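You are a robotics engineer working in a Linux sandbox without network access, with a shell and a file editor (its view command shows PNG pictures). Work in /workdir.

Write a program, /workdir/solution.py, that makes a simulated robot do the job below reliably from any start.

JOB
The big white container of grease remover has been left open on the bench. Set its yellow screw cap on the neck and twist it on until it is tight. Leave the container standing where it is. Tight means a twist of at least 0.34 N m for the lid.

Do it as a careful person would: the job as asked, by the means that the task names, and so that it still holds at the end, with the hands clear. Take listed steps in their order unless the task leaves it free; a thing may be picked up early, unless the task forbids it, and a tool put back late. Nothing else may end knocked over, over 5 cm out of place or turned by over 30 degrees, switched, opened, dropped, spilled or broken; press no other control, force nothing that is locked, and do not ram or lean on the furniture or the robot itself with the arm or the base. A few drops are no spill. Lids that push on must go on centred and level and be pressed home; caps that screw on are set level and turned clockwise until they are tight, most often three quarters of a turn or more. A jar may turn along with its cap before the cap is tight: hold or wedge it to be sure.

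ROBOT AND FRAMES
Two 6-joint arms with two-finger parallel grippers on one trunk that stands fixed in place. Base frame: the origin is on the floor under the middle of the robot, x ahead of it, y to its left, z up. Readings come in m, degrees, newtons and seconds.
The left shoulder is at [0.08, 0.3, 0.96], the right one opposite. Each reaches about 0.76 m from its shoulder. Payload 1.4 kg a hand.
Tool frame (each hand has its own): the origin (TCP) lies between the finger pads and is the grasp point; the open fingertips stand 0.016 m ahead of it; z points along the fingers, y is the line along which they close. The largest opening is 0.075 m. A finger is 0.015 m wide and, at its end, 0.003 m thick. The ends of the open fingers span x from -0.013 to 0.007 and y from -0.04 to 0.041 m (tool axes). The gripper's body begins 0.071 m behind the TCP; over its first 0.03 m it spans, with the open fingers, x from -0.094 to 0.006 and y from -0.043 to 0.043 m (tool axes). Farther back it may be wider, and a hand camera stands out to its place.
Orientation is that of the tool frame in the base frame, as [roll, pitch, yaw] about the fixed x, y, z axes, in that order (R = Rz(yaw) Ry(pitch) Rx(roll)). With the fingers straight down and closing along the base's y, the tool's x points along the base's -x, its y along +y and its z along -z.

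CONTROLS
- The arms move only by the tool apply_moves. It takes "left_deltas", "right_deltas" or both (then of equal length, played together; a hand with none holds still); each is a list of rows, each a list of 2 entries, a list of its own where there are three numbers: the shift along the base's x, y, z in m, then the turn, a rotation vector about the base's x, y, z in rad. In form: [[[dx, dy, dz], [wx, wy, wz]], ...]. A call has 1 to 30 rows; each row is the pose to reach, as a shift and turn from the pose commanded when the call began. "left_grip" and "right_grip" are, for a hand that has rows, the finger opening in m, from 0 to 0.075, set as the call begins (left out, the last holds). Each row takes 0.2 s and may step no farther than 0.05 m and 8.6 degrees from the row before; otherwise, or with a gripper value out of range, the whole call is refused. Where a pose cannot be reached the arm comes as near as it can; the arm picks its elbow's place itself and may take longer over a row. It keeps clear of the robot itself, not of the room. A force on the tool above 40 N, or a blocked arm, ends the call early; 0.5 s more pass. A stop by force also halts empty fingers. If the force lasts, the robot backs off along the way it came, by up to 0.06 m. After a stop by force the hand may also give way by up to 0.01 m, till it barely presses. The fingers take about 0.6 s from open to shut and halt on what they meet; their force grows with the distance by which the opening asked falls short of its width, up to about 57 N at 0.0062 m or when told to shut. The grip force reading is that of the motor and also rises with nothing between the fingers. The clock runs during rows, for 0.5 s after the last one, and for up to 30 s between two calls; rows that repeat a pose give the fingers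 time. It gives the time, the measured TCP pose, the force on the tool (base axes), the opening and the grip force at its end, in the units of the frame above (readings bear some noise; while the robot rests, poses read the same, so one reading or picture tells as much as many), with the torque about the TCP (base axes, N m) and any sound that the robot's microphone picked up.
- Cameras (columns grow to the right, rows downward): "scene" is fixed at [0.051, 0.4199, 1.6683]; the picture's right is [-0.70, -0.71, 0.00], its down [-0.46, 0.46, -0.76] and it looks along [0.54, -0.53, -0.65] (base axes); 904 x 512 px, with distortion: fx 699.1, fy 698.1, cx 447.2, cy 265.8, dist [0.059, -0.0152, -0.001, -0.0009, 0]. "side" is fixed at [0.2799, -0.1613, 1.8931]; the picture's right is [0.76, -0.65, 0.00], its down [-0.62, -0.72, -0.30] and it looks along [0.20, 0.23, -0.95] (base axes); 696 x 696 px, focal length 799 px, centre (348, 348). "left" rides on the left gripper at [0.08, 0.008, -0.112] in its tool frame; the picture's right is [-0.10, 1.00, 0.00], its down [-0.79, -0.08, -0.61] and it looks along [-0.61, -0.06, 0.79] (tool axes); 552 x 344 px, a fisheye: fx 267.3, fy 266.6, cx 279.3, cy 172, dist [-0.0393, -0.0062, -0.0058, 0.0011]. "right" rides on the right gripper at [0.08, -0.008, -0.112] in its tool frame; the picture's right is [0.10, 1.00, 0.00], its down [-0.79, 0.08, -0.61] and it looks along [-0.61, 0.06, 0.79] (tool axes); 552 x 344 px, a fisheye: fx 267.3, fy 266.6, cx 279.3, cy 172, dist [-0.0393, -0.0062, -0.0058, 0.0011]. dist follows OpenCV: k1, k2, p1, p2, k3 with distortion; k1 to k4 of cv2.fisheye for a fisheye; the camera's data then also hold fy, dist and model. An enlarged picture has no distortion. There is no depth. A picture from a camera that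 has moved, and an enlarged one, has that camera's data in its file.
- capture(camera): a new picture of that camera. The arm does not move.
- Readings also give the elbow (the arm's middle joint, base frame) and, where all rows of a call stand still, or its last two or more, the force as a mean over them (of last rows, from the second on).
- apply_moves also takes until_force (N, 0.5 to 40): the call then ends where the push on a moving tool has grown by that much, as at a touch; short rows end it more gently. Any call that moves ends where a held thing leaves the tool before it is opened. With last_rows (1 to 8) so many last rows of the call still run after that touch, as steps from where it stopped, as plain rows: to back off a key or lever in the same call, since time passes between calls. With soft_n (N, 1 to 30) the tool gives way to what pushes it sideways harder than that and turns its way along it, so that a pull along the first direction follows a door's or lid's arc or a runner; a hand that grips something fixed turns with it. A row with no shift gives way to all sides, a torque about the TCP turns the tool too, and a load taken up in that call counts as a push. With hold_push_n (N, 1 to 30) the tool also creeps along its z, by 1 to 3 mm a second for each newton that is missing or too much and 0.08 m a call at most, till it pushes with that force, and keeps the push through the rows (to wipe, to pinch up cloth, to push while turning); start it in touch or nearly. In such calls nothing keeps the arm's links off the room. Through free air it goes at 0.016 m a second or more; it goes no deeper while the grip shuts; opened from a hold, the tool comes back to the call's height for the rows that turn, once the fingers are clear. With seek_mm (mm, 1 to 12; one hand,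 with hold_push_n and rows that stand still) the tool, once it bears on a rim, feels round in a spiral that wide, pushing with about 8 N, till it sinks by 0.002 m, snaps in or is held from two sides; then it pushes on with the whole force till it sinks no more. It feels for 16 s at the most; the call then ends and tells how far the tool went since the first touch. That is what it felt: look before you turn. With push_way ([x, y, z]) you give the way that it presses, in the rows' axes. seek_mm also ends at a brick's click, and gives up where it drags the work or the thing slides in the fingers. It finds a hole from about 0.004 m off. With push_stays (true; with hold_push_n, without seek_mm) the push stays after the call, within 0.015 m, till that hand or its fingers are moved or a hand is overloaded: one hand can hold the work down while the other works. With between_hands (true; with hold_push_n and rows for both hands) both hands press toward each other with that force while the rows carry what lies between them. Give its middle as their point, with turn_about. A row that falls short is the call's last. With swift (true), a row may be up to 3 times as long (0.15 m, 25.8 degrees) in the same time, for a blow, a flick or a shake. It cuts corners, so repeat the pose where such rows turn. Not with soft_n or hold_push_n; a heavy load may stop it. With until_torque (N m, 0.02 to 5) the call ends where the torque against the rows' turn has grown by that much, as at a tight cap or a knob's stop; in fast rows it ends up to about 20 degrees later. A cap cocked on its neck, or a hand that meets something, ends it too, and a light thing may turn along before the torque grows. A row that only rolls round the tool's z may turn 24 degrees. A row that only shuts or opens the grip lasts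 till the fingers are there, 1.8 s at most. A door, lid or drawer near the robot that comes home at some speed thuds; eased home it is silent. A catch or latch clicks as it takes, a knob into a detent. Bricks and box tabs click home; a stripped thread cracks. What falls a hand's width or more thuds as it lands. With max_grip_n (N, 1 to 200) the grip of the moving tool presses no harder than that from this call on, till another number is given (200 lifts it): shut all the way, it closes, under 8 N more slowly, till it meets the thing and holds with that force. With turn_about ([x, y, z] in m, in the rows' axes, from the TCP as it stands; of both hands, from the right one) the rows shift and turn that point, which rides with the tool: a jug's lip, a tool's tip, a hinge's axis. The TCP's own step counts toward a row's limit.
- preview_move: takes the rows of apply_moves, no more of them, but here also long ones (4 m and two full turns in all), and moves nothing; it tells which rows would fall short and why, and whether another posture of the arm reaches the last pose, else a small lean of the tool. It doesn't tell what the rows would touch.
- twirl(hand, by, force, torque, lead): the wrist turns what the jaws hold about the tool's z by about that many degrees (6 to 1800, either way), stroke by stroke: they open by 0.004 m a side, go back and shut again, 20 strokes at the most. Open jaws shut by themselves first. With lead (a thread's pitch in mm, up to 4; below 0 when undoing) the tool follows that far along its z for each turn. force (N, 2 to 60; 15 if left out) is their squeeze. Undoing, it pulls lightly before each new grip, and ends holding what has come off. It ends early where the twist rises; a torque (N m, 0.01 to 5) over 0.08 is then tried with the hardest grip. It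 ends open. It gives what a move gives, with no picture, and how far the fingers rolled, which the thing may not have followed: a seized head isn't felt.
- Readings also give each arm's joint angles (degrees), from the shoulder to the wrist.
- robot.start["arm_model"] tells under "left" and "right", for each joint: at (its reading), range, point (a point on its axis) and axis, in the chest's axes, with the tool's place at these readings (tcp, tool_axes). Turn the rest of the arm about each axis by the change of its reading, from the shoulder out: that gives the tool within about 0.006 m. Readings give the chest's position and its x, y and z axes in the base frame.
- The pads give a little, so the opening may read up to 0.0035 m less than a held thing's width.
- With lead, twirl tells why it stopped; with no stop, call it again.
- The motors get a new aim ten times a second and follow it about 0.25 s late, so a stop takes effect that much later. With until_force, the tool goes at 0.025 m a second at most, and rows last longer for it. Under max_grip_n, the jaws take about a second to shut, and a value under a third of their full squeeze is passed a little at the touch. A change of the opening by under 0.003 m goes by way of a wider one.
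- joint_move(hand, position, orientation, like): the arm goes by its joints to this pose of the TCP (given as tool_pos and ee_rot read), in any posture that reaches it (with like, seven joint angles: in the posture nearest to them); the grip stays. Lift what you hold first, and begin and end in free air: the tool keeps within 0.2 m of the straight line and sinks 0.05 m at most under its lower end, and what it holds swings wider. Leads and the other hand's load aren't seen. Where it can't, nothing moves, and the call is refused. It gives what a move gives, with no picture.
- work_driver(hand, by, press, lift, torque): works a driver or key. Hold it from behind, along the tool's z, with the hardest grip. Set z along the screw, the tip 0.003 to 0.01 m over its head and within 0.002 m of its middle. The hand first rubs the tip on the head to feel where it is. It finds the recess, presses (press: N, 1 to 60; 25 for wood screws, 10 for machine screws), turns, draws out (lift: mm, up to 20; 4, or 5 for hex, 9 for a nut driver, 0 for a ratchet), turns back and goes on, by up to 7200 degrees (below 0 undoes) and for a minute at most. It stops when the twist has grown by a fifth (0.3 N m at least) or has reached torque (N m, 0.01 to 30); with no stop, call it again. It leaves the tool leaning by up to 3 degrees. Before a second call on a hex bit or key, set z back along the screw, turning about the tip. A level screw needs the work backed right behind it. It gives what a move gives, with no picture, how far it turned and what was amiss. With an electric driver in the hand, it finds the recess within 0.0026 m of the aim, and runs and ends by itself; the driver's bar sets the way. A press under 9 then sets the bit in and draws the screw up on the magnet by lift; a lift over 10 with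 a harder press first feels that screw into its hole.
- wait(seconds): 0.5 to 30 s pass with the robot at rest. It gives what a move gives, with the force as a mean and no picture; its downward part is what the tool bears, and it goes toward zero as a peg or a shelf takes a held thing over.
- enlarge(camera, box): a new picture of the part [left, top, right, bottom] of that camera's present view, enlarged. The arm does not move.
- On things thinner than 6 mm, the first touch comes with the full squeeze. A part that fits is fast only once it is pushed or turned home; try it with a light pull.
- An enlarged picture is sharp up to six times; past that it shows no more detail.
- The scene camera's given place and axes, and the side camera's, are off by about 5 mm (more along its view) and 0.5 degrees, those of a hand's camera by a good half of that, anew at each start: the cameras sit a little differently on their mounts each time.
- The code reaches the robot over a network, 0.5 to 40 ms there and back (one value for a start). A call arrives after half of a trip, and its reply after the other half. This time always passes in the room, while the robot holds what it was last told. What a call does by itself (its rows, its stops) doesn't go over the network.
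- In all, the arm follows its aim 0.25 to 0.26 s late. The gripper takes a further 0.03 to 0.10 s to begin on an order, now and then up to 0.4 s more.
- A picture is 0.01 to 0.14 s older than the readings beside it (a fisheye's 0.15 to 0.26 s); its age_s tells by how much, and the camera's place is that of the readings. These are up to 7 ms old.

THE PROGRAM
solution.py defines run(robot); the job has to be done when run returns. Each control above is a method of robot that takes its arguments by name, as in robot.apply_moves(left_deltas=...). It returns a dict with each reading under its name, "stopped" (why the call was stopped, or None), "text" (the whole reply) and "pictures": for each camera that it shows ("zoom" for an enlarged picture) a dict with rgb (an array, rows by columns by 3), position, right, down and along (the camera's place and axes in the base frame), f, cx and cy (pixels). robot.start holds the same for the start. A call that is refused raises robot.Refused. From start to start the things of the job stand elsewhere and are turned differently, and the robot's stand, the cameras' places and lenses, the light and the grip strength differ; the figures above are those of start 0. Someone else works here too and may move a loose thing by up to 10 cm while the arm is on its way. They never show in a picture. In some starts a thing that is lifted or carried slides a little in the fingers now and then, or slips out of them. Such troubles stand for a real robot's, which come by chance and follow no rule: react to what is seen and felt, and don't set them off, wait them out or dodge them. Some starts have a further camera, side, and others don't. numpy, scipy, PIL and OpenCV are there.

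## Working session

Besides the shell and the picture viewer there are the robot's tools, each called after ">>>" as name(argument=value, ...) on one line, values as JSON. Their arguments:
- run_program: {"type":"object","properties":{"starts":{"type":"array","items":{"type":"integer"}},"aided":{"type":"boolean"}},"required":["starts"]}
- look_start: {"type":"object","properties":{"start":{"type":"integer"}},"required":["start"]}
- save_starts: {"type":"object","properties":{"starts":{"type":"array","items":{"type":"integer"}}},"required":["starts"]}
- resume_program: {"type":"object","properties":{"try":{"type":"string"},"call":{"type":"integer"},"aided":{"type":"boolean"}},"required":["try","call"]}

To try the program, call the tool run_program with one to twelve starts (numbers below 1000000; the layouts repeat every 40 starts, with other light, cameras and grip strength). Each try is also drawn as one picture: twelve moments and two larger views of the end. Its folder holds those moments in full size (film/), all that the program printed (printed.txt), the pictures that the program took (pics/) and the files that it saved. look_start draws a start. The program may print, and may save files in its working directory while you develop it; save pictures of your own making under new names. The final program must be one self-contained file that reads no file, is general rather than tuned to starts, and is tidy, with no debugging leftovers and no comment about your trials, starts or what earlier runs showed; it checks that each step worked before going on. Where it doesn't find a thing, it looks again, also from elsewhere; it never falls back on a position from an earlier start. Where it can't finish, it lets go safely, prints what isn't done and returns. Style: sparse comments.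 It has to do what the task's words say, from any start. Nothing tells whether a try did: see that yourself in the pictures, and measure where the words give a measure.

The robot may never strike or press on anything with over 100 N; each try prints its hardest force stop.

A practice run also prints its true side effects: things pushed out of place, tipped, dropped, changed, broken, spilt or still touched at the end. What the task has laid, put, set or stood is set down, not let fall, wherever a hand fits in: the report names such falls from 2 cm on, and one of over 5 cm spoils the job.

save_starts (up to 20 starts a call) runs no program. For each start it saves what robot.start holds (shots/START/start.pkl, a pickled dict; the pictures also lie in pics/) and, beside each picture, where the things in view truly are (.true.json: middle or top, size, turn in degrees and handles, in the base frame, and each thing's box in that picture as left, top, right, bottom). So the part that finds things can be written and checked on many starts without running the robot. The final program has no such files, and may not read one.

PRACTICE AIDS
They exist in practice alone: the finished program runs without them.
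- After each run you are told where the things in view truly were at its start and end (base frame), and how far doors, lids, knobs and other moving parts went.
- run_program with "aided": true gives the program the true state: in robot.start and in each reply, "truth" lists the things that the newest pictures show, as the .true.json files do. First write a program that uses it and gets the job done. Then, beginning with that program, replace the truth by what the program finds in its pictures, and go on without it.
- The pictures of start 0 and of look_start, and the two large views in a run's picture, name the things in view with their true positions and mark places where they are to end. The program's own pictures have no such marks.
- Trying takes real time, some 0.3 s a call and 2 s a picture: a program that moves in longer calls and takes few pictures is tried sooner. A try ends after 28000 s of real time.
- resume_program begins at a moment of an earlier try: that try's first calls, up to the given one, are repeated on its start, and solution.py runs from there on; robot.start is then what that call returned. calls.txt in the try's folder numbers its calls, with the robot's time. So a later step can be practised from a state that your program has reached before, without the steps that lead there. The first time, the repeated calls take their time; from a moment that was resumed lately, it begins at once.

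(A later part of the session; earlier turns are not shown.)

```bash
cd /workdir; cat src/40_cap.py src/50_arm.py
```

```text
CAP_PROFILE = np.array([[0.0212, 0.011], [0.0222, 0.0107], [0.0229, 0.0100], [0.0232, 0.009],
                        [0.0240, -0.0105], [0.0236, -0.011], [0.0225, -0.011]])
BEARINGS = circle(UP, 144)[:, :2]


def cap_pixels(view, centre, axis):
    """Pixels that span the cap's silhouette, and those round its opening."""
    rings = view.project(centre + CAP_PROFILE[:, None, :1] * circle(axis, 64) + CAP_PROFILE[:, None, 1:] * axis)
    return rings.reshape(-1, 2), rings[-1]


def cap_outline(view, centre, axis, spacing):
    """Pixels along the silhouette and, from below, the opening's near edge, where the neck may show
    behind; their normals out of the yellow; and which belong to the opening."""
    (uv, normals), (rim, outward) = (along_hull(convex_hull(pixels), spacing / view.pixel_size(centre))
                                     for pixels in cap_pixels(view, centre, axis))
    upward = unit(view.project(centre + 0.001 * axis) - view.project(centre))
    near = (outward @ upward > 0.4) & (unit(centre - CAP_HEIGHT / 2 * axis - view.pos) @ axis > 0.1)
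    return np.vstack([uv, rim[near]]), np.vstack([normals, -outward[near]]), np.arange(len(uv) + near.sum()) >= len(uv)


def cap_likeness(view, centre, axis, shifts, blur):
    """How much of the cap's outline runs along edges of yellow, for each shift of the cap."""
    uv, normals, _ = cap_outline(view, centre, axis, 0.004)
    uv = view.project(view.pos + view.rays(uv) * norm(centre - view.pos) + shifts[:, None])
    edges = view.yellow_edges(max(1.0, blur / view.pixel_size(centre)))
    fall = -(nearest(edges, uv) * normals).sum(-1) * view.inside(uv)
    return (fall * np.abs(fall) * np.where(fall > 0, 1.0, 0.5)).mean(1)


def search_cap(views, centre, axis, reach):
    """The place within reach where the cap's outline suits the views best, sought from coarse to fine."""
    sight = unit(centre - views[0].pos)
    frame, depth = np.vstack([circle(sight, 4)[:2], sight]), reach
    while True:
        step = max(reach / 9, 0.001)
        across, along = np.arange(-reach, reach + step / 2, step), np.linspace(-depth, depth, 19 if len(views) > 1 else 11)
        shifts = np.column_stack(grid(across, across, along)) @ frame
        likeness = sum(cap_likeness(view, centre, axis, shifts, 0.6 * step) for view in views)
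        centre = centre + shifts[likeness.argmax()]
        if step < 0.0015:
            return centre
        reach, depth = 3 * step, 3 * step if len(views) > 1 else 0.6 * depth


def outside_cap(view, edge, inner, centre, axis):
    """How far (m) each pixel lies outside the cap's silhouette or, where inner, outside its opening."""
    body, opening = ((pixels @ BEARINGS.T).max(0) for pixels in cap_pixels(view, centre, axis))
    return (edge @ BEARINGS.T - np.where(inner[:, None], opening, body)).max(1) * view.pixel_size(centre)


def edges_near_cap(view, centre, axis, window):
    """The clearest edge from yellow to not yellow by each point of the cap's outline, and its weight."""
    pixel = view.pixel_size(centre)
    uv, normals, inner = cap_outline(view, centre, axis, 0.001)
    steps = np.linspace(-1, 1, 31) * max(window / pixel, 2.0)
    across, out = uv[:, None] + steps[:, None] * normals[:, None], normals[:, None]

    def change(way):
        return norm(np.dstack([sample(plane, across + way) - sample(plane, across - way) for plane in view.colours]))

    side = max(2.0, 0.0006 / pixel) * out
    fading = np.clip((sample(view.yellow, across - side) - sample(view.yellow, across + side)) / 0.25, 0, 1)
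    response = np.maximum(change(out) - 2 * change(out[..., ::-1] * [1, -1]), 0) * fading**2
    offset, strength = peak_offsets(response, steps)
    weight = np.clip(strength / 5 - 0.4, 0, 1) * (np.abs(offset) < 0.9 * steps[-1]) * view.inside(uv, 3)
    return uv + offset[:, None] * normals, inner, weight


class CapFit:
    """The cap's pose that explains its outline in one or more views, and the share of the outline found."""

    def __init__(self, views, centre, axis=UP, reach=0.02, tilt_sd=4.0, height_sd=0.03):
        self.centre, self.axis, self.share, self.error = centre, axis, 0.0, np.inf
        if not views:
            return
        spread = np.array([0.03, 0.03, height_sd, np.radians(tilt_sd), np.radians(tilt_sd)])
        self.centre = search_cap(views, centre, axis, reach)
        x = np.r_[self.centre - centre, 0, 0]

        def misfit(y):
            gaps = [outside_cap(*point, centre + y[:3], tipped(axis, y[3:])) * weight for *point, weight in points]
            return np.concatenate(gaps + [y / spread])

        for window in (0.003, 0.002, 0.002, 0.0015, 0.001, 0.0008, 0.0008):
            points, shares = [], []
            for view in views:
                edge, inner, weight = edges_near_cap(view, self.centre, self.axis, window)
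                scale = max(0.4 * window, 0.6 * view.pixel_size(centre))
                miss = outside_cap(view, edge, inner, self.centre, self.axis) / scale
                points.append((view, edge, inner, np.sqrt(weight / (1 + miss**2)) * 0.3 / scale))
                shares.append(np.sum(weight * (np.abs(miss) < 1.5)) / np.sum(~inner))
            result = least_squares(misfit, x, x_scale=[0.001] * 3 + [0.03] * 2, max_nfev=5)
            x = result.x
            self.centre, self.axis = centre + x[:3], tipped(axis, x[3:])
        self.shares = shares  # DEV
        self.share, self.error = max(shares), np.sqrt(np.diag(np.linalg.inv(result.jac.T @ result.jac))[:3].max())

    @property
    def ok(self):
        return self.share > 0.35


def cap_sightings(view, low, high, level=CAP_ON_BENCH):
    """Fits of a cap at this level to the yellow patches over a box of the bench, the best first."""
    count, labels, _, middles = cv2.connectedComponentsWithStats((view.yellow > 0.2).astype(np.uint8))
    areas = np.bincount(labels[view.yellow > 0.36], minlength=count)
    fits = []
    for middle, area in zip(middles[areas > 20], areas[areas > 20]):
        place = view.on_level(middle, level)
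        if (low < place[:2]).all() and (place[:2] < high).all() and 3e-4 < area * view.pixel_size(place)**2 < 6e-3:
            doubt = np.radians(view.angle_sd) * norm(place - view.pos)
            fit = CapFit([view], place, reach=0.02, tilt_sd=view.angle_sd, height_sd=doubt)
            if fit.share > 0.5 and abs(fit.centre[2] - level) < 0.02 + 3 * doubt:
                fits.append(fit)
    return sorted(fits, key=lambda fit: -fit.share)


def bench_edge(view):
    """The x of the bench's front edge, its innermost long straight line, and the length (m) seen of it."""
    xs, ys = np.arange(0.3, 0.74, 0.002), np.arange(-0.4, 0.4, 0.004)
    grey = np.log(view.grey(0.8) + 25)
    lines = []
    for slant in np.radians(np.arange(-3, 3.01, 0.1) * view.angle_sd):
        x, y = np.meshgrid(xs, ys, indexing="ij")
        uv = view.project(np.dstack([x + slant * y, y, np.full_like(x, BENCH_Z)]))
        rise = np.gradient(sample(grey, uv), axis=0)
        calm = np.roll(maximum_filter(np.abs(rise), (11, 1)), -10, 0) < np.maximum(0.02, 0.15 * np.abs(rise))
        lines.append((np.clip(np.abs(rise) / 0.02 - 0.6, 0, 1) * calm * view.inside(uv, 2)).sum(1) * 0.004)
        lines[-1] = np.vstack([lines[-1], (np.abs(rise) * calm * view.inside(uv, 2)).sum(1)])
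    length, strength = np.max(lines, 0)
    inner = np.flatnonzero(length > 0.6 * length.max())
    if not len(inner):
        return 0.0, 0.0
    first = max(0, inner[-1] - 4)
    best = first + strength[first:inner[-1] + 1].argmax()
    return xs[best], length[first:inner[-1] + 1].max()


class Body:
    """The robot, its latest readings and pictures, and the corrections of its cameras' poses."""

    def __init__(self, robot):
        self.robot, self.readings = robot, robot.start
        self.fixed = [name for name in ("side", "scene") if name in robot.start["pictures"]]
        self.latest, self.corrections = {}, {camera: (np.eye(3), np.zeros(3)) for camera in self.fixed}
        self.still = True

    def move(self, **arguments):
        self.readings, self.still = self.robot.apply_moves(**arguments), False
        self.dev(arguments)  # DEV
        return self.readings

    def settle(self):
        if not self.still:
            self.readings, self.still = self.robot.wait(seconds=0.5), True
            self.dev()  # DEV

    def view(self, camera, picture):
        return View(picture, camera not in self.fixed).moved(*self.corrections[camera])

    def look(self, camera):
        self.latest[camera] = self.view(camera, self.robot.capture(camera=camera)["pictures"][camera])
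        return self.latest[camera]

    def zoom(self, camera, point, radius):
        """An enlarged picture round a point, for a camera that has not moved since its last look."""
        view = self.latest[camera]
        middle = view.project(point)
        if not view.inside(middle, 10):
            return None
        self.settle()
        half = max(radius / view.pixel_size(point), 24)
        box = np.r_[np.maximum(middle - half, 0), np.minimum(middle + half, view.size)]
        reply = self.robot.enlarge(camera=camera, box=[int(side) for side in box])
        return self.view(camera, reply["pictures"]["zoom"])

    def anchor(self, camera, seen, axis, true):
        """Correct a camera's pose so that what it has at seen, along axis, stands upright at true."""
        turn = turn_between(axis, UP)
        shift = true - turn @ seen
        old_turn, old_shift = self.corrections[camera]
        self.corrections[camera] = turn @ old_turn, turn @ old_shift + shift
        self.latest[camera].moved(turn, shift)


JOINTS = [0, 1, 3, 4, 5, 6]
EASE = 4
STIFFNESS = np.array([80.0, 80.0, 80.0, 10.0, 10.0, 10.0])  # N m per radian
# Balls (x, y, z, radius in the tool frame) round the open fingers, the camera and the gripper's body.
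FINGER_BALLS = [[x, y * side, z, r] for side in (1, -1)
                for x, y, z, r in ([-0.003, 0.036, 0.008, 0.008], [-0.008, 0.036, -0.015, 0.011], [-0.018, 0.034, -0.045, 0.016])]
CAMERA_BALLS = [[0.085, 0, -0.118, 0.018], [0.055, 0, -0.118, 0.008], [0.03, 0, -0.118, 0.008]]
PALM_BALLS = [[x, y, -0.09, 0.022] for x in (-0.018, -0.072) for y in (-0.026, 0.026)] + [[-0.043, 0, -0.135, 0.042]]
HAND_BALLS = np.array(FINGER_BALLS + CAMERA_BALLS + PALM_BALLS)
BALL_RADII = np.r_[HAND_BALLS[:, 3], [0.045] * 9]
BEHIND_FINGERS = np.arange(len(BALL_RADII)) >= len(FINGER_BALLS)


def eased(path):
    """The path after its first point, begun and ended slowly so that the arm does not ring."""
    at = np.cumsum(np.convolve(np.ones(len(path) - 1), np.ones(EASE) / EASE))
    return np.column_stack([np.interp(at, np.arange(len(path)), column) for column in path.T])


class Arm:
    """One arm's kinematics, and moves that allow for the friction in its soft joints."""

    def __init__(self, body, side):
        start = body.robot.start
        model = start["arm_model"][side]
        chest, frame = np.array(start["chest position"]), np.array(start["chest axes"])
        self.body, self.side = body, side
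        self.zero = np.radians(model["at"])[JOINTS]
        self.range = np.radians(model["range"])[JOINTS]
        self.safe_range = self.range + np.radians([3, -3])
        self.safe_range[2, 0] = np.radians(32)  # a straighter elbow makes the arm jump
        self.points = np.array(model["point"])[JOINTS] @ frame + chest
        self.axes = unit(np.array(model["axis"])[JOINTS] @ frame)
        self.tcp = np.array(model["tcp"]) @ frame + chest
        self.tool = Rotation.from_matrix((np.array(model["tool_axes"]) @ frame).T).as_matrix()
        self.offset = np.zeros(6)  # true joint angles less those read
        self.bias = np.radians([0, 0.1, 0.08, 0.03, 0, 0])  # angles read less those aimed at
        self.rest = self.aim = self.posture()
        self.effort = np.zeros(2)  # the downward push and the clockwise twist that the aim provides for
        place, axes = self.read_pose()
        camera = View(start["pictures"][side])
        self.lens, self.lens_axes = (camera.pos - place) @ axes, axes.T @ camera.axes

    @property
    def limits(self):
        return self.safe_range + self.offset[:, None]

    def reading(self, name):
        return np.array(self.body.readings[f"{self.side}_{name}"], float)

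    def read_pose(self):
        return self.reading("tool_pos"), Rotation.from_euler("xyz", self.reading("ee_rot"), degrees=True).as_matrix()

    def posture(self):
        return self.solve(*self.read_pose(), np.radians(self.reading("joint angles"))[JOINTS], self.range)[0] + self.offset

    def pose(self):
        return self.forward(self.posture())[:2]

    def look(self):
        self.body.settle()
        (read_place, read_axes), (place, axes) = self.read_pose(), self.pose()
        turn = axes @ read_axes.T
        self.body.corrections[self.side] = turn, place - turn @ read_place
        return self.body.look(self.side)

    def calibrate(self, seen, axis, true):
        """Find the joint offsets by which what the hand has at seen, along axis, stands upright at true."""
        q = self.posture()
        place, axes = self.forward(q)[:2]
        point, way = (seen - place) @ axes, axis @ axes

        def misfit(change):
            tcp, tool = self.forward(q + change)[:2]
            return np.r_[(tcp + tool @ point - true) / [0.0012, 0.0012, 0.0005], (tool @ way)[:2] / np.radians(0.5),
                         change / np.radians([1, 1, 1.5, 2.5, 2, 2.5])]

        change = least_squares(misfit, np.zeros(6)).x
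        self.offset = self.offset + change
        log("calibrate", self.side, ((true - seen) * 1e3).round(1), np.degrees(self.offset).round(1), misfit(change)[:5].round(1))  # DEV
        tcp, tool = self.forward(q + change)[:2]
        return tcp + tool @ point

    def holds_cap(self):
        return abs(self.reading("grip_width") - 2 * CAP_RADIUS + 0.002) < 0.005 and self.reading("gripper_force") > 8

    def facing(self, point):
        return bearing(point - self.points[0])

    def yaw(self):
        return bearing(self.pose()[1][:, 1] @ rot(UP * np.pi / 2))

    def forward(self, q):
        """TCP, tool axes, joint points and joint axes, for one posture or many."""
        turn, shift = np.eye(3) + np.zeros(q.shape[:-1] + (1, 1)), 0.0
        points, axes = [], []
        for point, axis, angle in zip(self.points, self.axes, np.moveaxis(q - self.zero, -1, 0)):
            points.append(turn @ point + shift)
            axes.append(turn @ axis)
            cross, angle = np.cross(np.eye(3), axis), np.asarray(angle)[..., None, None]
            turn = turn @ (np.eye(3) + np.sin(angle) * cross + (1 - np.cos(angle)) * (cross @ cross))
            shift = points[-1] - turn @ point
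        return turn @ self.tcp + shift, turn @ self.tool, np.stack(points, -2), np.stack(axes, -2)

    def solve(self, place, axes, seed=np.radians([0, 40, 75, 0, 90, 0]), limits=None):
        """Postures for tool poses, and whether each is reached."""
        low, high = (self.limits if limits is None else limits).T
        q = seed + np.zeros(np.broadcast_shapes(place.shape[:-1], axes.shape[:-2]) + (1,))
        for _ in range(30):
            tcp, tool, points, ways = self.forward(q)
            miss = np.concatenate([place - tcp, 0.2 * rotvec(axes @ np.swapaxes(tool, -1, -2))], -1)
            if norm(miss).max() < 2e-5:
                break
            rates = np.concatenate([np.cross(ways, tcp[..., None, :] - points), 0.2 * ways], -1)
            step = np.linalg.solve(rates @ np.swapaxes(rates, -1, -2) + 1e-5 * np.eye(6), rates @ miss[..., None])[..., 0]
            q = np.clip(q + step * 0.35 / np.maximum(np.abs(step).max(-1, keepdims=True), 0.35), low, high)
        return q, norm(miss) < 0.001

    def solve_near(self, places, axes):
        """Postures for a row of poses; where one is out of reach, the hand's pitch gives way."""
        q, reached = self.solve(places, axes, self.posture())
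        for dip in sorted(np.r_[-12:0, 1:13], key=abs):
            if reached.all():
                break
            left = np.flatnonzero(~reached)
            q[left], reached[left] = self.solve(places[left], axes[left] @ rot([0, np.radians(dip), 0]), q[left])
        return q, reached.all()

    def balls(self, q):
        tcp, tool, points, _ = self.forward(q)
        hand = tcp[..., None, :] + HAND_BALLS[:, :3] @ np.swapaxes(tool, -1, -2)
        chain = points[..., [1, 2, 2, 2, 2, 3, 4, 4, 1], :], points[..., [2, 3, 3, 3, 3, 4, 5, 5, 2], :]
        share = np.array([0.75, 0, 0.25, 0.5, 0.75, 0, 0, 0.7, 0.4])[:, None]
        return np.concatenate([hand, chain[0] * (1 - share) + chain[1] * share], -2)

    def slack(self, q):
        lever = norm((self.forward(q)[0] - self.points[1])[:2])
        return np.radians([0.17, 0.15 + 1.03 * lever, 0.46, 0.28, 0.26, 0.26])

    def send(self, aims, **options):
        rows, last = [], self.aim
        for aim in aims:
            places, axes = self.forward(np.array([last, aim]))[:2]
            count = int(max(norm(places[1] - places[0]) / 0.042, norm(rotvec(axes[1] @ axes[0].T)) / np.radians(7.8))) + 1
            rows += list(np.linspace(last, aim, count + 1)[1:])
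            last = aim
        for first in range(0, len(rows), 30):
            part = rows[first:first + 30]
            places, axes = self.forward(np.array([self.aim] + part))[:2]
            deltas = np.stack([places[1:] - places[0], rotvec(axes[1:] @ axes[0].T)], 1)
            reply = self.body.move(**{f"{self.side}_deltas": deltas.tolist()}, **options)
            self.aim = part[-1]
            if reply["stopped"]:
                self.aim, self.effort = self.posture() - self.offset, np.zeros(2)
                raise Setback(reply["stopped"])

    def strain(self, q, effort):
        """How far the soft joints must be aimed past a posture to push down and twist clockwise."""
        tcp, _, points, ways = self.forward(q)
        return -(effort[0] * np.cross(ways, tcp - points) + effort[1] * ways)[:, 2] / STIFFNESS

    def follow(self, path, effort=(0.0, 0.0)):
        """Lead the joints through these postures, aiming past each by the slack that friction leaves."""
        last = self.posture()
        path = eased(np.vstack([last, path]))
        lead = self.aim - self.strain(last, self.effort) - (last - self.offset - self.bias)
        aims = []
        for q, share in zip(path, np.linspace(0, 1, len(path) + 1)[1:]):
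            slack = self.slack(q)
            way = np.clip((q - last) / np.radians(0.12), -1, 1)
            lead = slack * way + (1 - np.abs(way)) * np.clip(lead + last - q, -slack, slack)
            aims.append(q - self.offset - self.bias + lead + self.strain(q, self.effort + share * (effort - self.effort)))
            last = q
        self.effort = np.array(effort, float)
        self.send(aims)

    def relax(self, change=0.0):
        """Aim the joints at where they stand, or that little way from it."""
        aim = self.posture() - self.offset - self.bias + change + self.slack(self.posture()) * np.sign(change)
        count = 2 + int(self.effort[0])
        self.effort = np.zeros(2)
        self.send(np.linspace(self.aim, aim, count + 1)[1:])

    def trim_height(self, height):
        """Set the TCP's height by the wrist, which is far more exact than the joints before it."""
        for _ in range(4):
            self.body.settle()
            tcp, _, points, ways = self.forward(self.posture())
            if abs(height - tcp[2]) < 0.003:
                return
            self.relax(np.eye(6)[3] * (height - tcp[2]) / np.cross(ways[3], tcp - points[3])[2])

    def swing(self, path):
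        """A long move through free air; where it ends tells how the joints hang."""
        self.follow(path)
        self.bias = self.bias + 0.6 * (self.posture() - path[-1])

    def line(self, poses, step=0.02, turn=5.0):
        """Postures along straight lines from here through the poses, and whether all are reached."""
        place, axes = self.pose()
        places, turns = [], []
        for goal, goal_axes in poses:
            spin = rotvec(goal_axes @ axes.T)
            count = int(max(norm(goal - place) / step, np.degrees(norm(spin)) / turn)) + 1
            shares = np.linspace(0, 1, count + 1)[1:, None]
            places.append(place + shares * (goal - place))
            turns.append(rot(shares * spin) @ axes)
            place, axes = goal, goal_axes
        return self.solve_near(np.vstack(places), np.vstack(turns))

    def glide(self, *poses, step=0.02, turn=5.0, settle=0, effort=(0.0, 0.0)):
        path, reached = self.line(poses, step, turn)
        if not reached:
            raise Setback(f"a pose is out of the {self.side} arm's reach")
        self.follow(path, effort)
        for _ in range(settle):
            if norm(self.pose()[0] - poses[-1][0]) > 0.002:
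                self.follow(path[-1:])

    def open(self):
        self.send([self.aim], **{f"{self.side}_grip": WIDE_OPEN})

    def shut(self):
        self.send([self.aim], **{f"{self.side}_grip": 0.0}, max_grip_n=GRIP_FORCE)


class Hold:
    """Where the cap sits in a hand, in the tool's frame."""

    def __init__(self, arm, centre, axis):
        place, axes = arm.pose()
        self.arm, self.centre, self.axis = arm, (centre - place) @ axes, axis @ axes
        self.pitch = np.degrees(np.arctan2(-self.axis[2], -self.axis[0]))

    def cap(self):
        place, axes = self.arm.pose()
        return place + axes @ self.centre, axes @ self.axis

    def pose(self, yaw, centre, axis=UP):
        """The tool's pose that puts the cap at this centre, along this axis."""
        axes = tool_axes(yaw, self.pitch)
        axes = turn_between(axes @ self.axis, axis) @ axes
        return centre - axes @ self.centre, axes
```

```bash
cd /workdir; cat src/60_room.py src/70_plan.py
```

```text
JUG_FACES = [ConvexHull(part).equations for part in
             JUG_PARTS[:3] + [np.vstack([rounded_level(z, -0.022, 0.022, 0.022, 0.022) for z in (0.25, 0.285)])]]


def corner_gap(*outside):
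    outside = np.stack(outside, -1)
    return norm(np.maximum(outside, 0)) + np.minimum(outside.max(-1), 0)


class Room:
    """Where the bench's edge, the container and the cap were last seen."""

    def __init__(self):
        self.edge, self.mouth, self.yaw, self.capped, self.cap = 0.44, None, 0.0, False, None

    def bench_gap(self, balls, radii=BALL_RADII):
        """Free space from the bench, its drawer's handle, the gear to its sides and the robot's trunk."""
        x, y, z = np.moveaxis(balls - BENCH_Z * UP, -1, 0)
        ahead = self.edge - x
        return np.min([corner_gap(ahead, z), corner_gap(ahead - 0.033, z + 0.087),
                       corner_gap(ahead + 0.08, 0.4 - np.abs(y), z - 0.14), corner_gap(x - 0.1, np.abs(y) - 0.16)], 0) - radii

    def jug_gap(self, balls, radii=BALL_RADII):
        if self.mouth is None:
            return (corner_gap(self.edge - balls[..., 0], balls[..., 2] - MOUTH_Z - 0.02) - radii).min(-1)
        local = (balls - self.mouth) @ rot(UP * np.radians(self.yaw))
        gaps = corner_gap(norm(local[..., :2]) - 0.105, local[..., 2] - 0.015)
        close = gaps < 0.1
        gaps[close] = np.min([(local[close] @ faces[:, :3].T + faces[:, 3]).max(-1) for faces in JUG_FACES], 0)
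        return (gaps - radii).min(-1)

    def gap(self, balls, others):
        gaps = [self.bench_gap(balls).min(-1), self.jug_gap(balls), arm_gap(balls, others)]
        if self.cap is not None:
            gaps.append((norm(balls - self.cap) - BALL_RADII - CAP_RADIUS).min(-1))
        return np.min(gaps, 0)


def arm_gap(balls, others):
    """Free space between postures' balls and those of the other arm in one posture or several."""
    others = others.reshape(-1, 3)
    apart = np.sqrt(np.maximum((balls**2).sum(-1)[..., None] + (others**2).sum(-1) - 2 * balls @ others.T, 0))
    return (apart - BALL_RADII[:, None] - np.resize(BALL_RADII, len(others))).min((-1, -2)) - 0.01


def joint_line(arm, start, goal):
    places = arm.forward(np.array([start, goal]))[0]
    count = int(max(np.abs(goal - start).max() / np.radians(5), norm(places[1] - places[0]) / 0.03)) + 2
    return np.linspace(start, goal, count + 1)[1:]


def free_route(room, arm, goal, others):
    """Postures from here to a goal that keep clear of everything, by way of one more if need be."""
    start = arm.posture()
    ends = room.gap(arm.balls(np.array([start, goal])), others)
    rng = np.random.default_rng(0)
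    drawn_back = (start + goal) / 2 + np.radians([0, -25, 20, 0, 0, 0])
    vias = np.clip(drawn_back + rng.normal(size=(250, 6)) * np.radians([20, 20, 22, 25, 20, 15]), *arm.limits.T)
    vias = vias[np.argsort(norm(vias - start) + norm(vias - goal))]
    for margin in (0.06, 0.04, 0.02):
        for via in [(start + goal) / 2, *vias]:
            path = np.vstack([joint_line(arm, start, via), joint_line(arm, via, goal)])
            leeway = np.minimum(ends[0] + 0.03 * norm(path - start), ends[1] + 0.03 * norm(path - goal)) - 0.004
            if (room.gap(arm.balls(path), others) > np.minimum(margin, leeway)).all():
                return path
    raise Setback(f"the {arm.side} arm finds no free way")


CAP_AHEAD = 0.004  # of the TCP, when gripped
BACK_FROM_EDGE = 0.056
NEAR, FAR = 0.04, 0.13


def grip_pose(centre, yaw, pitch, back=0.0, up=0.0):
    """The tool's pose for a cap at this centre, drawn back and raised from it."""
    lift = np.where(np.asarray(pitch) > 20, 0.005, 0.0)[..., None]
    return centre - (back + CAP_AHEAD) * heading(yaw) + (up + lift) * UP, tool_axes(yaw, pitch)


def viewing_pose(centre, yaw, pitch, distance):
    """A pose from which the hand's own camera sees the cap on the bench ahead of the fingers."""
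    axes = tool_axes(yaw, np.maximum(pitch, 26))
    return centre - axes @ [0.028, 0, distance], axes


def carrying_height(pitch):
    """How far the cap is lifted off the bench; in a side grip the camera has to clear it too."""
    return 0.11 if pitch < 25 else 0.03


def standoff_pose(mouth, yaw, pitch):
    """Where the held cap waits, short of the neck and above it."""
    return grip_pose(mouth, yaw, pitch, 0.08, CAP_ON_THREAD + 0.03)


def grip_merit(room, arm, centre, yaw, pitch):
    """How much room the hand has to grip a cap on the bench in each of these ways; -inf for too little."""
    poses = [grip_pose(centre, yaw, pitch), grip_pose(centre, yaw, pitch, back=-0.006),
             viewing_pose(centre, yaw, pitch, NEAR), viewing_pose(centre, yaw, pitch, FAR)]
    q, reached = arm.solve(*map(np.stack, zip(*poses)))
    balls = arm.balls(q)
    jug = (room.jug_gap(balls) - np.c_[[0, 0, 0, 0.02]]).min(0)
    bench = room.bench_gap(balls[[0, 2, 3]])[..., BEHIND_FINGERS].min((0, -1))
    level = np.broadcast_to(pitch, jug.shape) < 20
    bench = np.where(level, room.bench_gap(balls[0])[..., len(FINGER_BALLS):len(FINGER_BALLS) + 3].min(-1) - 0.012, bench)
    play = np.degrees(np.minimum(q[0] - arm.limits[:, 0], arm.limits[:, 1] - q[0])) / [1, 1, 3, 1, 1, 1]
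    merit = (2 * np.minimum(jug, 0.035) + 2 * np.minimum(bench, 0.014) + 0.002 * np.minimum(play.min(-1), 6)
             - 0.0002 * np.abs(yaw - arm.facing(centre)))
    return np.where(reached.all(0) & (jug > 0.004) & (bench > np.where(level, 0.0, -0.012)), merit, -np.inf)


def best_grips(room, arm, centres, pitches):
    """For each centre the merit, yaw and pitch of the best grip."""
    index, swivel, pitch = grid(np.arange(len(centres)), np.arange(-48, 49, 8), pitches)
    yaw = arm.facing(centres[index]) + swivel
    merit = grip_merit(room, arm, centres[index], yaw, pitch).reshape(len(centres), -1)
    best = merit.argmax(1) + merit.shape[1] * np.arange(len(centres))
    return merit.max(1), yaw[best], pitch[best]


def edge_spots(room):
    """Free places for the cap along the bench's edge."""
    ys = np.arange(-0.33, 0.26, 0.03)
    spots = np.column_stack([np.full(len(ys), room.edge + BACK_FROM_EDGE), ys, np.full(len(ys), CAP_ON_BENCH)])
    return spots[room.jug_gap(spots[:, None] + 0.01 * UP, CAP_RADIUS) > 0.025]


def staging_plan(room, arms, capper, pitch):
    """Which arm sets the cap down where, for the capping hand: arm, pitch, yaw, spot, yaw at the spot."""
    spots = edge_spots(room)
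    worth = 2 * best_grips(room, capper, spots, [pitch])[0] - 0.05 * norm(spots - room.cap)
    plans = []
    for arm in arms:
        for tilt in (55, 47, 43, 40, 37, 35, 33):
            merit, yaws, _ = best_grips(room, arm, np.vstack([room.cap, spots]), [tilt])
            total = 2 * merit[0] + merit[1:] + worth
            k = total.argmax()
            plans.append((total[k], arm, tilt, yaws[0], spots[k], yaws[k + 1]))
    total, *plan = max(plans, key=lambda plan: plan[0])
    if total == -np.inf:
        raise Setback("the hands have no room to grip the cap")
    return plan


def turning_plan(room, arm, spare):
    """Worth, pitch, first and last yaw of the best clockwise stroke on the seated cap."""
    facing = arm.facing(room.mouth)
    yaws, pitches = facing + np.arange(-30, 30.1, 2.5), np.array([1, 3, 5, 8])
    q, reached = arm.solve(*grip_pose(room.mouth + spare * heading(facing), yaws, pitches[:, None], up=CAP_SEATED))
    gaps = room.jug_gap(arm.balls(q)[..., BEHIND_FINGERS, :], BALL_RADII[BEHIND_FINGERS])
    plans = [(0.0, pitches[0], facing, facing)]
    for pitch, usable, gap in zip(pitches, reached & (gaps > 0.003), gaps):
        for start, end in np.flatnonzero(np.diff(np.r_[False, usable, False])).reshape(-1, 2):
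            plans.append((yaws[end - 1] - yaws[start] + 700 * min(gap[start:end].min(), 0.012), pitch, yaws[end - 1], yaws[start]))
    return max(plans)


def capping_plan(room, arm):
    """How well this arm can seat and turn the cap, and the pitch that suits it best."""
    facing = arm.facing(room.mouth)
    pitch, spare = grid([2, 5, 8, 11, 14], np.arange(0, 0.041, 0.004))
    hover = room.mouth + spare[:, None] * heading(facing) + (CAP_ON_THREAD + 0.012) * UP
    reached = arm.solve(*grip_pose(hover, facing, pitch + np.array([[-4], [4]])))[1].all(0)
    worth = np.where(reached, 500 * spare - np.abs(pitch - 8), -20 - pitch)
    return turning_plan(room, arm, 0.006)[0] + worth.max(), pitch[worth.argmax()]


def side_grip_plan(room, arms):
    """The capping arm, its pitch, and its yaw for gripping the cap where it lies; None if it cannot."""
    plans = []
    for arm in arms:
        worth, pitch = capping_plan(room, arm)
        merit, yaws, _ = best_grips(room, arm, np.vstack([room.cap, edge_spots(room)]), [pitch])
        ready = merit[0] > merit[1:].max() - 0.018
        plans.append((worth + 8 * ready, arm, pitch, yaws[0] if ready else None))
    return max(plans, key=lambda plan: plan[0])[1:]


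def level_route(room, arm, start, goal, others):
    """Postures that carry the held cap from one pose to another, level and over the bench."""
    (a, a_axes), (b, b_axes) = start, goal
    x, y, z = grid(np.arange(room.edge + 0.05, 0.78, 0.035), np.arange(-0.35, 0.36, 0.035), [max(a[2], b[2])])
    vias = np.vstack([(a + b) / 2, np.column_stack([x, y, z])])
    cost = norm(vias - a) + norm(vias - b) + (vias[:, 2] > 1.0) * np.maximum(room.edge + 0.13 - vias[:, 0], 0)
    swivels = [bearing(axes[:, 1]) - 90 - arm.facing(place) for place, axes in (start, goal)]
    pitches = [np.degrees(np.arctan2(-axes[2, 2], -axes[2, 0])) for axes in (a_axes, b_axes)]
    ends = room.jug_gap(arm.balls(arm.solve(np.array([a, b]), np.array([a_axes, b_axes]))[0]))
    for margin in (0.03, 0.012):
        for via in vias[np.argsort(cost)][:50]:
            places = np.vstack([np.linspace(u, v, int(norm(v - u) / 0.022) + 2)[1:] for u, v in ((a, via), (via, b))])
            share = np.linspace(0, 1, len(places) + 1)[1:]
            axes = tool_axes(arm.facing(places) + np.interp(share, [0, 1], swivels), np.interp(share, [0, 1], pitches))
            path, reached = arm.solve_near(places, axes)
            balls = arm.balls(path)
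            leeway = np.minimum(ends[0] + 0.1 * norm(places - a), ends[1] + 0.1 * norm(places - b)) - 0.005
            if (reached and (room.jug_gap(balls) > np.minimum(margin, leeway)).all()
                    and room.bench_gap(balls).min() > 0.004 and arm_gap(balls, others).min() > 0):
                return path
    raise Setback(f"the {arm.side} arm finds no way to carry the cap")


def sight_gap(balls, eye, point):
    """How far the balls keep from the cone of sight between an eye and a cap at this point."""
    line = (point - eye)[..., None, :]
    share = np.clip(((balls - eye[..., None, :]) * line).sum(-1) / norm(line)**2, 0, 1)
    gaps = norm(balls - eye[..., None, :] - share[..., None] * line) - BALL_RADII - 0.035 * share
    return np.where(share * norm(line) > 0.04, gaps, 1.0).min(-1)


def watching_postures(room, arm, yaw, others, eyes):
    """Postures from which this arm's camera sees the neck from beside the other hand, the best first."""
    low, high = arm.limits.T
    toward = arm.solve(*grip_pose(room.mouth - 0.2 * heading(arm.facing(room.mouth)), arm.facing(room.mouth), 10))[0][0]
    low, high = np.r_[toward - 0.9, -0.6, 0.5, low[3:] + 0.03], np.r_[toward + 0.9, 1.1, 2.2, high[3:] - 0.03]
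    q = np.random.default_rng(0).uniform(low, high, (200000, 6))
    places, axes = arm.forward(q)[:2]
    lens, target = places + axes @ arm.lens, room.mouth + 0.02 * UP
    sight = unit(target - lens)
    across, down, ahead = (np.einsum("ni,nij->nj", sight, axes) @ arm.lens_axes).T
    rise = np.degrees(np.arcsin(-sight[:, 2]))
    round_by = np.abs((bearing(sight) - yaw + 180) % 360 - 180)
    cost = (np.abs(round_by - 100) / 25 + np.abs(rise - 34) / 10 + norm(target - lens) / 0.1
            + norm(q - arm.rest) / 2 + np.abs(across))
    usable = (ahead > 0) & (np.abs(across) < 0.6) & (down > -0.44) & (down < np.minimum(np.abs(across) - 0.28, 0.2))
    usable &= (rise > 20) & (rise < 55) & (round_by > 35)
    best = np.flatnonzero(usable)[np.argsort(cost[usable])[:1500]]
    q, cost, balls = q[best], cost[best], arm.balls(q[best])
    gap = room.gap(balls, others)
    cost += 40 * np.maximum(0.07 - gap, 0) + sum(2.0 * (sight_gap(balls, eye, target) < 0.01) for eye in eyes)
    free = (gap > 0.03) & (sight_gap(balls, lens[best], target) > 0.005)
    return q[free][np.argsort(cost[free])]
```

```bash
cd /workdir; cat src/75_scout.py src/78_turn.py
```

```text
SEARCH_LOW, SEARCH_HIGH = np.array([0.42, -0.42]), np.array([0.92, 0.46])


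class Scout:
    """Keeps the room's picture true, and sights the cap with all the cameras that see the neck."""

    def __init__(self, body, room, arms):
        self.body, self.room, self.arms = body, room, arms
        self.edge_seen, self.caps, self.eyes, self.watcher = False, {}, [], None

    def other(self, arm):
        return self.arms[arm is self.arms[0]]

    def other_balls(self, arm):
        other = self.other(arm)
        return other.balls(other.posture())

    def travel(self, arm, posture):
        if np.abs(posture - arm.posture()).max() > np.radians(4):
            arm.swing(free_route(self.room, arm, posture, self.other_balls(arm)))

    def find_neck(self, camera, guess, reach, share=0.55):
        """The mouth's middle and axis as a camera has them, or None."""
        zoom = self.body.zoom(camera, guess, 0.04)
        if not zoom:
            return None
        centre, axis, found = fit_neck(zoom, guess, reach)
        log("neck", camera, centre, axis, round(found, 2))  # DEV
        return (centre, axis) if found >= share else None

    def find_jug(self, camera, view):
        """The mouth, the handle's heading, and the open neck's fit (None under the cap); or None."""
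        for score, mouth, yaw, capped in jug_sightings(view, SEARCH_LOW, SEARCH_HIGH)[:2]:
            log("jug", camera, round(score, 2), mouth, yaw, capped)  # DEV
            if capped and score > 0.42:
                return mouth, yaw, None
            neck = not capped and score > 0.22 and self.find_neck(camera, mouth, 0.006)
            if neck:
                return neck[0] if view.on_hand else view.on_level(view.project(neck[0]), MOUTH_Z), yaw, neck
        return None

    def find_cap(self, view):
        for fit in cap_sightings(view, SEARCH_LOW, SEARCH_HIGH):
            return view.on_level(view.project(fit.centre), CAP_ON_BENCH)
        return None

    def lookouts(self):
        """Sets of views to search: as the arms stand, with the arms aside, then from each raised hand."""
        yield {camera: self.body.look(camera) for camera in self.body.fixed}
        for arm, side in zip(self.arms, (1, -1)):
            self.travel(arm, arm.rest + np.radians([30 * side, -10, 0, 0, 0, 0]))
        yield {camera: self.body.look(camera) for camera in self.body.fixed}
        for y, yaw in ((0.2, -22), (0.1, 8), (0.33, -40)):
            for arm, side in zip(self.arms, (1, -1)):
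                self.travel(arm, arm.solve(np.array([0.41, side * y, 1.16]), tool_axes(side * yaw, 58))[0])
                yield {arm.side: arm.look()}
                self.travel(arm, arm.rest)

    def survey(self):
        """Find the bench's edge, the container and the cap."""
        room = self.room
        room.mouth, room.cap, self.caps, self.watcher = None, None, {}, None
        for views in self.lookouts():
            for camera, view in views.items():
                self.take_in(camera, view)
            if self.edge_seen and room.mouth is not None and (room.capped or room.cap is not None):
                log("survey", room.edge, room.mouth, room.yaw, room.capped, room.cap, self.eyes)  # DEV
                return
        raise Trouble(f"the {'bench' if not self.edge_seen else 'container' if room.mouth is None else 'cap'} is not to be seen")

    def take_in(self, camera, view):
        room = self.room
        if not self.edge_seen:
            edge, length = bench_edge(view)
            if length > 0.25:
                room.edge, self.edge_seen = edge, True
        jug = self.find_jug(camera, view)
        if jug and room.mouth is None:
            room.mouth, room.yaw, room.capped = np.r_[jug[0][:2], MOUTH_Z], jug[1], jug[2] is None
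            self.eyes = []
        if jug and not view.on_hand and camera not in self.eyes and norm(jug[0] - room.mouth) < 0.05:
            self.eyes.append(camera)
            if jug[2] and not room.capped:
                self.body.anchor(camera, *jug[2], room.mouth)
        cap = None if jug and jug[2] is None else self.find_cap(view)
        if cap is not None and not view.on_hand:
            self.caps[camera] = cap
        if room.cap is None:
            room.cap = cap

    def check_jug(self):
        """Raise a setback if the container no longer stands where it stood."""
        room = self.room
        for camera in self.eyes:
            jug = camera in self.body.fixed and self.find_jug(camera, self.body.look(camera))
            if jug:
                if norm(jug[0] - room.mouth) > 0.005 or abs((jug[1] - room.yaw + 180) % 360 - 180) > 20:
                    room.mouth, room.yaw = jug[:2]
                    raise Setback("the container has been moved")
                return

    def check_cap(self):
        for camera, before in self.caps.items():
            now = self.find_cap(self.body.look(camera))
            if now is not None:
                if norm(now - before) > 0.012:
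                    self.room.cap = now
                    raise Setback("the cap has been moved")
                return

    def post_watch(self, arm, yaw, busy):
        """Put the free hand where its camera sees the neck, clear of the busy one's way."""
        room, body = self.room, self.body
        arm.shut()
        lenses = [body.latest[camera].pos for camera in self.eyes]
        for posture in watching_postures(room, arm, yaw, busy, lenses)[:60:15]:
            self.travel(arm, posture)
            self.check_jug()
            for _, guess in neck_candidates(arm.look(), room.mouth - 0.08, room.mouth + 0.08)[:2]:
                neck = self.find_neck(arm.side, guess, 0.008, 0.6)
                if neck:
                    body.anchor(arm.side, *neck, room.mouth)
                    neck = self.find_neck(arm.side, room.mouth, 0.004, 0.75)
                    if neck:
                        body.anchor(arm.side, *neck, room.mouth)
                        self.watcher = arm.side
                        return
                    break
        raise Setback("the free hand's camera does not see the neck")

    def check_neck(self):
        neck = self.find_neck(self.watcher, self.room.mouth, 0.004)
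        if not neck or norm(neck[0] - self.room.mouth) > 0.004:
            raise Setback("the neck is no longer where it was")

    def own_view(self, arm, guess, axis=UP, reach=0.012):
        """The cap as the arm's own camera has it, which is true to the fingers."""
        fit = CapFit([arm.look()], guess, axis, reach, 4.0)
        zoom = self.body.zoom(arm.side, fit.centre, 0.04) if fit.share > 0.2 else None
        if zoom:
            fit = CapFit([zoom], fit.centre, axis, 0.01, 4.0)
        log_own(self, arm, fit)  # DEV
        return fit

    def all_views(self, guess, axis=UP, reach=0.012):
        """The cap relative to the neck, as the cameras set right by the neck have it together."""
        cameras = self.eyes + [self.watcher] * bool(self.watcher)
        views = [view for view in (self.body.zoom(camera, guess, 0.035 + reach) for camera in cameras) if view]
        fit = CapFit(views, guess, axis, reach, 4.0)
        log_held(self, fit, views, guess, axis)  # DEV
        return fit
AIMED_TWIST = TIGHT + 0.13
PRESS = 6.0  # N; keeps the container from turning along


class Turner:
    """Turns the seated cap stroke by stroke. The hand's camera finds it at both ends of each."""

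    def __init__(self, scout, arm):
        self.scout, self.arm = scout, arm
        _, self.pitch, self.first, self.last = turning_plan(scout.room, arm, 0.003)
        log("turning", self.pitch, self.first, self.last)  # DEV
        if self.first - self.last < 12:
            raise Setback("the hand has no room to turn the cap")
        self.ends = np.array([scout.room.mouth + CAP_SEATED * UP] * 2)
        self.idle = self.twist = self.best = self.turned = self.strained = 0.0

    def centre(self, yaw):
        return self.ends[0] + (self.ends[1] - self.ends[0]) * (yaw - self.last) / (self.first - self.last)

    def sweep(self, yaw):
        start = self.arm.yaw()
        yaws = np.linspace(start, yaw, int(abs(yaw - start) / 6) + 2)[1:]
        self.arm.glide(*[grip_pose(self.centre(at), at, self.pitch) for at in yaws], turn=7.5)

    def sight(self, end):
        self.sweep((self.last, self.first)[end])
        fit = self.scout.own_view(self.arm, self.ends[end])
        if not fit.ok:
            raise Setback("the cap is not seen on the neck")
        self.ends[end] = fit.centre

    def gauge_friction(self):
        """The twist that the joints' friction shows in a stroke with open fingers."""
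        self.sight(1)
        twists = []
        for yaw in np.linspace(self.first, self.last, 8)[1:]:
            self.sweep(yaw)
            twists.append(self.arm.reading("moment")[2])
        self.idle = np.mean(twists)
        log("idle", np.array(twists))  # DEV

    def grip(self):
        arm = self.arm
        self.sight(0)
        self.sight(1)
        for _ in range(3):
            arm.glide(grip_pose(self.ends[1], self.first, self.pitch))
            arm.trim_height(self.ends[1, 2])
            if abs(arm.pose()[0][2] - self.ends[1, 2]) < 0.006:
                arm.shut()
                if arm.holds_cap() and abs(arm.pose()[0][2] - self.ends[1, 2]) < 0.008:
                    return
                arm.open()
            self.sight(1)
        raise Setback("the fingers get no good grip on the cap")

    def stroke(self):
        """Grip, turn and let go; tells whether the cap would turn no further."""
        arm = self.arm
        self.grip()
        place, axes = arm.pose()
        hold = (self.ends[1] - place) @ axes
        shift, hold = -hold[1] * axes[:, 1], hold * [1, 0, 1]
        yaw = start = arm.yaw()
        twists, stuck = [0.0], False
        while yaw > self.last and not stuck:
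            loaded = self.twist > 0.14
            step = min(3 if loaded else 7, yaw - self.last + 0.5)
            yaw -= step
            axes = tool_axes(yaw, self.pitch) @ rot([0, 0, np.arcsin(arm.pose()[1][2, 1])])
            arm.glide((self.centre(yaw) + shift - axes @ hold, axes), turn=7.5, effort=(PRESS if loaded else 2.0, self.twist))
            twists.append(arm.reading("moment")[2] - self.idle)
            recent = np.mean(twists[-2:])
            self.twist, self.best = np.clip(0.3 * self.twist + 0.7 * twists[-1], 0, 0.7), max(self.best, recent)
            self.strained = 0.0 if recent < 0.14 and len(twists) > 2 else self.strained + step * (twists[-1] > 0.2)
            stuck = recent > AIMED_TWIST or self.strained > 28
            log("twist", round(twists[-1], 2), round(self.twist, 2), round(self.strained))  # DEV
        self.turned += start - arm.yaw()
        arm.relax()
        arm.open()
        log("stroke", self.turned, self.best, self.strained, stuck)  # DEV
        return stuck

    def tighten(self):
        """Tells whether the cap took a tight cap's twist, in one grip and again in a fresh one."""
        self.gauge_friction()
        while self.turned < 720:
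            if self.stroke():
                self.best, self.strained = 0.0, min(self.strained, 19)
                if self.stroke():
                    return self.best > TIGHT + 0.05
        return False
```

```bash
cd /workdir; cat src/80_job.py
```

```text
ATTEMPTS = 7


class Job:
    def __init__(self, robot):
        self.body, self.room = Body(robot), Room()
        self.arms = [Arm(self.body, side) for side in ("left", "right")]
        self.scout = Scout(self.body, self.room, self.arms)
        self.busy, self.hold = None, None  # the arm that is at the cap, and its hold while it carries it
        self.seated = self.tight = False

    def approach(self, arm, true, reach):
        """Sight the cap with the arm's own camera and set the arm right by it."""
        fit = self.scout.own_view(arm, true, reach=reach)
        if not fit.ok or norm(fit.centre - true) > 1.3 * reach:
            raise Setback("the cap is not where it was seen")
        return arm.calibrate(fit.centre, fit.axis, true)

    def take(self, arm, cap):
        arm.shut()
        if not arm.holds_cap():
            raise Setback("the fingers missed the cap")
        self.hold, self.room.cap = Hold(arm, cap, UP), None

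    def check_hold(self):
        arm = self.hold.arm
        self.body.settle()
        if not arm.holds_cap():
            raise Setback("the cap slipped from the fingers")
        fit = self.scout.own_view(arm, *self.hold.cap())
        if fit.ok:
            self.hold = Hold(arm, fit.centre, fit.axis)

    def pick(self, arm, yaw, pitch):
        scout, seen = self.scout, self.room.cap
        scout.travel(arm, arm.solve(*viewing_pose(seen, yaw, pitch, FAR))[0])
        scout.check_jug()
        scout.check_cap()
        cap = self.approach(arm, seen, 0.05)
        self.busy = arm
        arm.glide(viewing_pose(cap, yaw, pitch, NEAR))
        cap = self.approach(arm, seen, 0.015)
        arm.glide(grip_pose(cap, yaw, pitch, 0.008, 0.014), grip_pose(cap, yaw, pitch), step=0.012, settle=1)
        self.take(arm, cap)
        place, axes = arm.pose()
        arm.glide((place + 0.02 * UP, axes), (place + carrying_height(pitch) * UP, axes))
        self.check_hold()
        scout.check_jug()

    def carry(self, goal):
        arm = self.hold.arm
        arm.swing(level_route(self.room, arm, arm.pose(), goal, self.scout.other_balls(arm)))
        self.check_hold()

    def set_down(self, spot, yaw):
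        arm = self.hold.arm
        self.carry(self.hold.pose(yaw, spot + carrying_height(self.hold.pitch) * UP))
        arm.glide(*[self.hold.pose(yaw, spot + up * UP) for up in (0.02, 0.004, -0.002)], step=0.012)
        self.hold, self.room.cap = None, spot
        self.let_go(arm)

    def let_go(self, arm):
        """Open the fingers, back away from the cap and go to rest."""
        if arm is self.busy:
            arm.relax()
            arm.open()
            place, axes = arm.pose()
            arm.follow(arm.line([(place - back * axes[:, 2] + up * UP, axes) for back, up in ((0.02, 0.01), (0.08, 0.025))])[0])
            self.busy = None
        self.scout.travel(arm, arm.rest)
        if arm.reading("grip_width") < 0.07:
            arm.open()

    def put_back(self):
        """Return the cap in the hand to a free place on the bench."""
        room, arm = self.room, self.hold.arm
        arm.relax()
        cap = self.hold.cap()[0]
        if norm(cap - room.mouth) < 0.07:
            place, axes = arm.pose()
            lifted = place + max(MOUTH_Z + CAP_ON_THREAD + 0.03 - cap[2], 0.02) * UP
            arm.follow(arm.line([(lifted, axes), (lifted - 0.08 * heading(arm.yaw()), axes)])[0])
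        self.check_hold()
        with suppress(Setback):
            self.scout.check_jug()
        spots = edge_spots(room)
        merit, yaws, _ = best_grips(room, arm, spots, [self.hold.pitch])
        best = np.argmax(merit - 0.05 * norm(spots - cap))
        self.set_down(spots[best], yaws[best])

    def withdraw(self):
        for arm in sorted(self.arms, key=lambda arm: arm is self.busy):
            if self.hold and self.hold.arm is arm and arm.holds_cap():
                self.put_back()
            self.let_go(arm)
            arm.offset = np.zeros(6)
        self.hold = None

    def ready_cap(self):
        """Arm, pitch and yaw for a grip from the side, for which the cap may have to be moved first."""
        for _ in range(3):
            capper, level, yaw = side_grip_plan(self.room, self.arms)
            log("plan", capper.side, level, yaw)  # DEV
            if yaw is not None:
                return capper, level, yaw
            arm, pitch, yaw, spot, spot_yaw = staging_plan(self.room, self.arms, capper, level)
            log("stage", arm.side, pitch, yaw, spot, spot_yaw)  # DEV
            self.pick(arm, yaw, pitch)
            self.set_down(spot, spot_yaw)
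            self.scout.survey()
        raise Setback("the cap does not come to lie where it can be gripped")

    def set_cap_on(self):
        room, scout = self.room, self.scout
        arm, pitch, yaw = self.ready_cap()
        facing = arm.facing(room.mouth)
        standoff = standoff_pose(room.mouth, facing, pitch)
        route = level_route(room, arm, grip_pose(room.cap, yaw, pitch, up=carrying_height(pitch)), standoff, scout.other_balls(arm))
        stroke = arm.solve(*grip_pose(room.mouth, facing + np.array([-30, 0, 30]), pitch))[0]
        viewing = arm.solve(*viewing_pose(room.cap, yaw, pitch, FAR))[0]
        scout.post_watch(scout.other(arm), facing, arm.balls(np.vstack([route[::3], stroke, viewing])))
        self.pick(arm, yaw, pitch)
        self.carry(standoff)
        scout.check_neck()
        checkpoint(self, "standoff", yaw=facing)  # DEV
        self.seat(facing)

    def sight_held_cap(self, hold, reach=0.012):
        """The hold as the cameras round the neck have it, which makes up for the arm's own errors."""
        self.body.settle()
        if not hold.arm.holds_cap():
            raise Setback("the cap slipped from the fingers")
        fit = self.scout.all_views(*hold.cap(), reach)
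        if not fit.ok or fit.error[:3].max() > 0.001:
            raise Setback("the cap in the hand is not clearly seen")
        return Hold(hold.arm, fit.centre, fit.axis)

    def seat(self, yaw):
        """Set the cap level on the neck, and rock it round under a light push till it slides down."""
        arm, mouth, ways = self.hold.arm, self.room.mouth, heading(yaw + np.array([0, 90]))

        def pose(up, out=(0, 0), lean=(0, 0)):
            """For the cap so many mm over the thread, shifted (mm) and leant (degrees) ahead and left."""
            centre = mouth + (CAP_ON_THREAD + 0.001 * up) * UP + 0.001 * np.dot(out, ways)
            return hold.pose(yaw, centre, unit(UP + np.radians(lean) @ ways))

        def offset():
            return self.sight_held_cap(hold, 0.02).cap()[0] - mouth

        hold = self.sight_held_cap(self.hold, 0.03)
        for attempt in range(5):
            for up in (16, 8, 8, 8, 8):
                arm.glide(pose(up))
                hold = self.sight_held_cap(hold)
                if up == 8 and norm((hold.cap()[0] - mouth)[:2]) < 0.0013:
                    break
            arm.glide(pose(2), pose(-5), pose(-12))
            for push in (8, 12, 16):
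                height = offset()[2]
                if height < CAP_SEATED + 0.007 or (push > 8 and height > CAP_ON_THREAD - 0.002):
                    break
                ring = heading(np.linspace(0, 360 * (-1)**attempt, 13))[:, :2]
                arm.glide(*[pose(-push, -way * [3, 5 if push == 8 else 2], 4 * way) for way in ring], pose(-push - 6))
            if push == 16 or height < CAP_SEATED + 0.007:
                arm.glide(pose(-16), effort=(1.5, 0))
                if (np.abs(offset() - CAP_SEATED * UP) < 0.0035).all():
                    arm.relax()
                    arm.open()
                    self.hold, self.seated = None, True
                    checkpoint(self, "seated")  # DEV
                    return
            arm.glide(pose(0), pose(16))
            self.check_hold()
        raise Setback("the cap does not go over the neck")

    def reach_for_cap(self):
        """Bring the open fingers of the better placed hand round the cap on the neck."""
        room = self.room
        arm = max(self.arms, key=lambda arm: capping_plan(room, arm)[0])
        true, yaw, pitch = room.mouth + CAP_SEATED * UP, arm.facing(room.mouth), turning_plan(room, arm, 0.003)[1]
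        self.scout.travel(arm, arm.solve(*grip_pose(true, yaw, pitch, 0.09, 0.02))[0])
        cap = self.approach(arm, true, 0.05)
        self.busy = arm
        arm.glide(grip_pose(cap, yaw, pitch, 0.045, 0.005))
        cap = self.approach(arm, true, 0.015)
        arm.glide(grip_pose(cap, yaw, pitch), step=0.012)
        if not self.seated:
            arm.trim_height(cap[2])
            self.take(arm, cap)
            raise Setback("the cap does not sit right on the neck")

    def tighten(self):
        arm, true = self.busy, self.room.mouth + CAP_SEATED * UP
        self.approach(arm, true, 0.035)
        self.tight = Turner(self.scout, arm).tighten()
        if not self.tight:
            self.seated = False
            raise Setback("the cap does not become tight")
        self.let_go(arm)
        self.scout.all_views(true)  # DEV

    def work(self):
        self.scout.survey()
        if not self.room.capped:
            self.seated = self.tight = False
            self.set_cap_on()
            self.tighten()
        elif not self.tight:
            self.reach_for_cap()
            self.tighten()
        else:
            return True
        return False


def run(robot):
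    robot = Counting(robot)  # DEV
    job, setbacks = Job(robot), 0
    while setbacks < ATTEMPTS:
        try:
            job.withdraw()
            if job.work():
                print("Done: the cap is on the container and tight.")
                return
        except Setback as setback:
            setbacks += 1
            print(f"Setback: {setback}.")
        except (Trouble, robot.Refused) as trouble:
            print(f"Giving up: {trouble}.")
            break
    for _ in range(2):
        with suppress(Setback, robot.Refused):
            job.withdraw()
    if not job.tight:
        print("Not done: the cap is", "on the neck but not tight." if job.seated else "not screwed on.")
```

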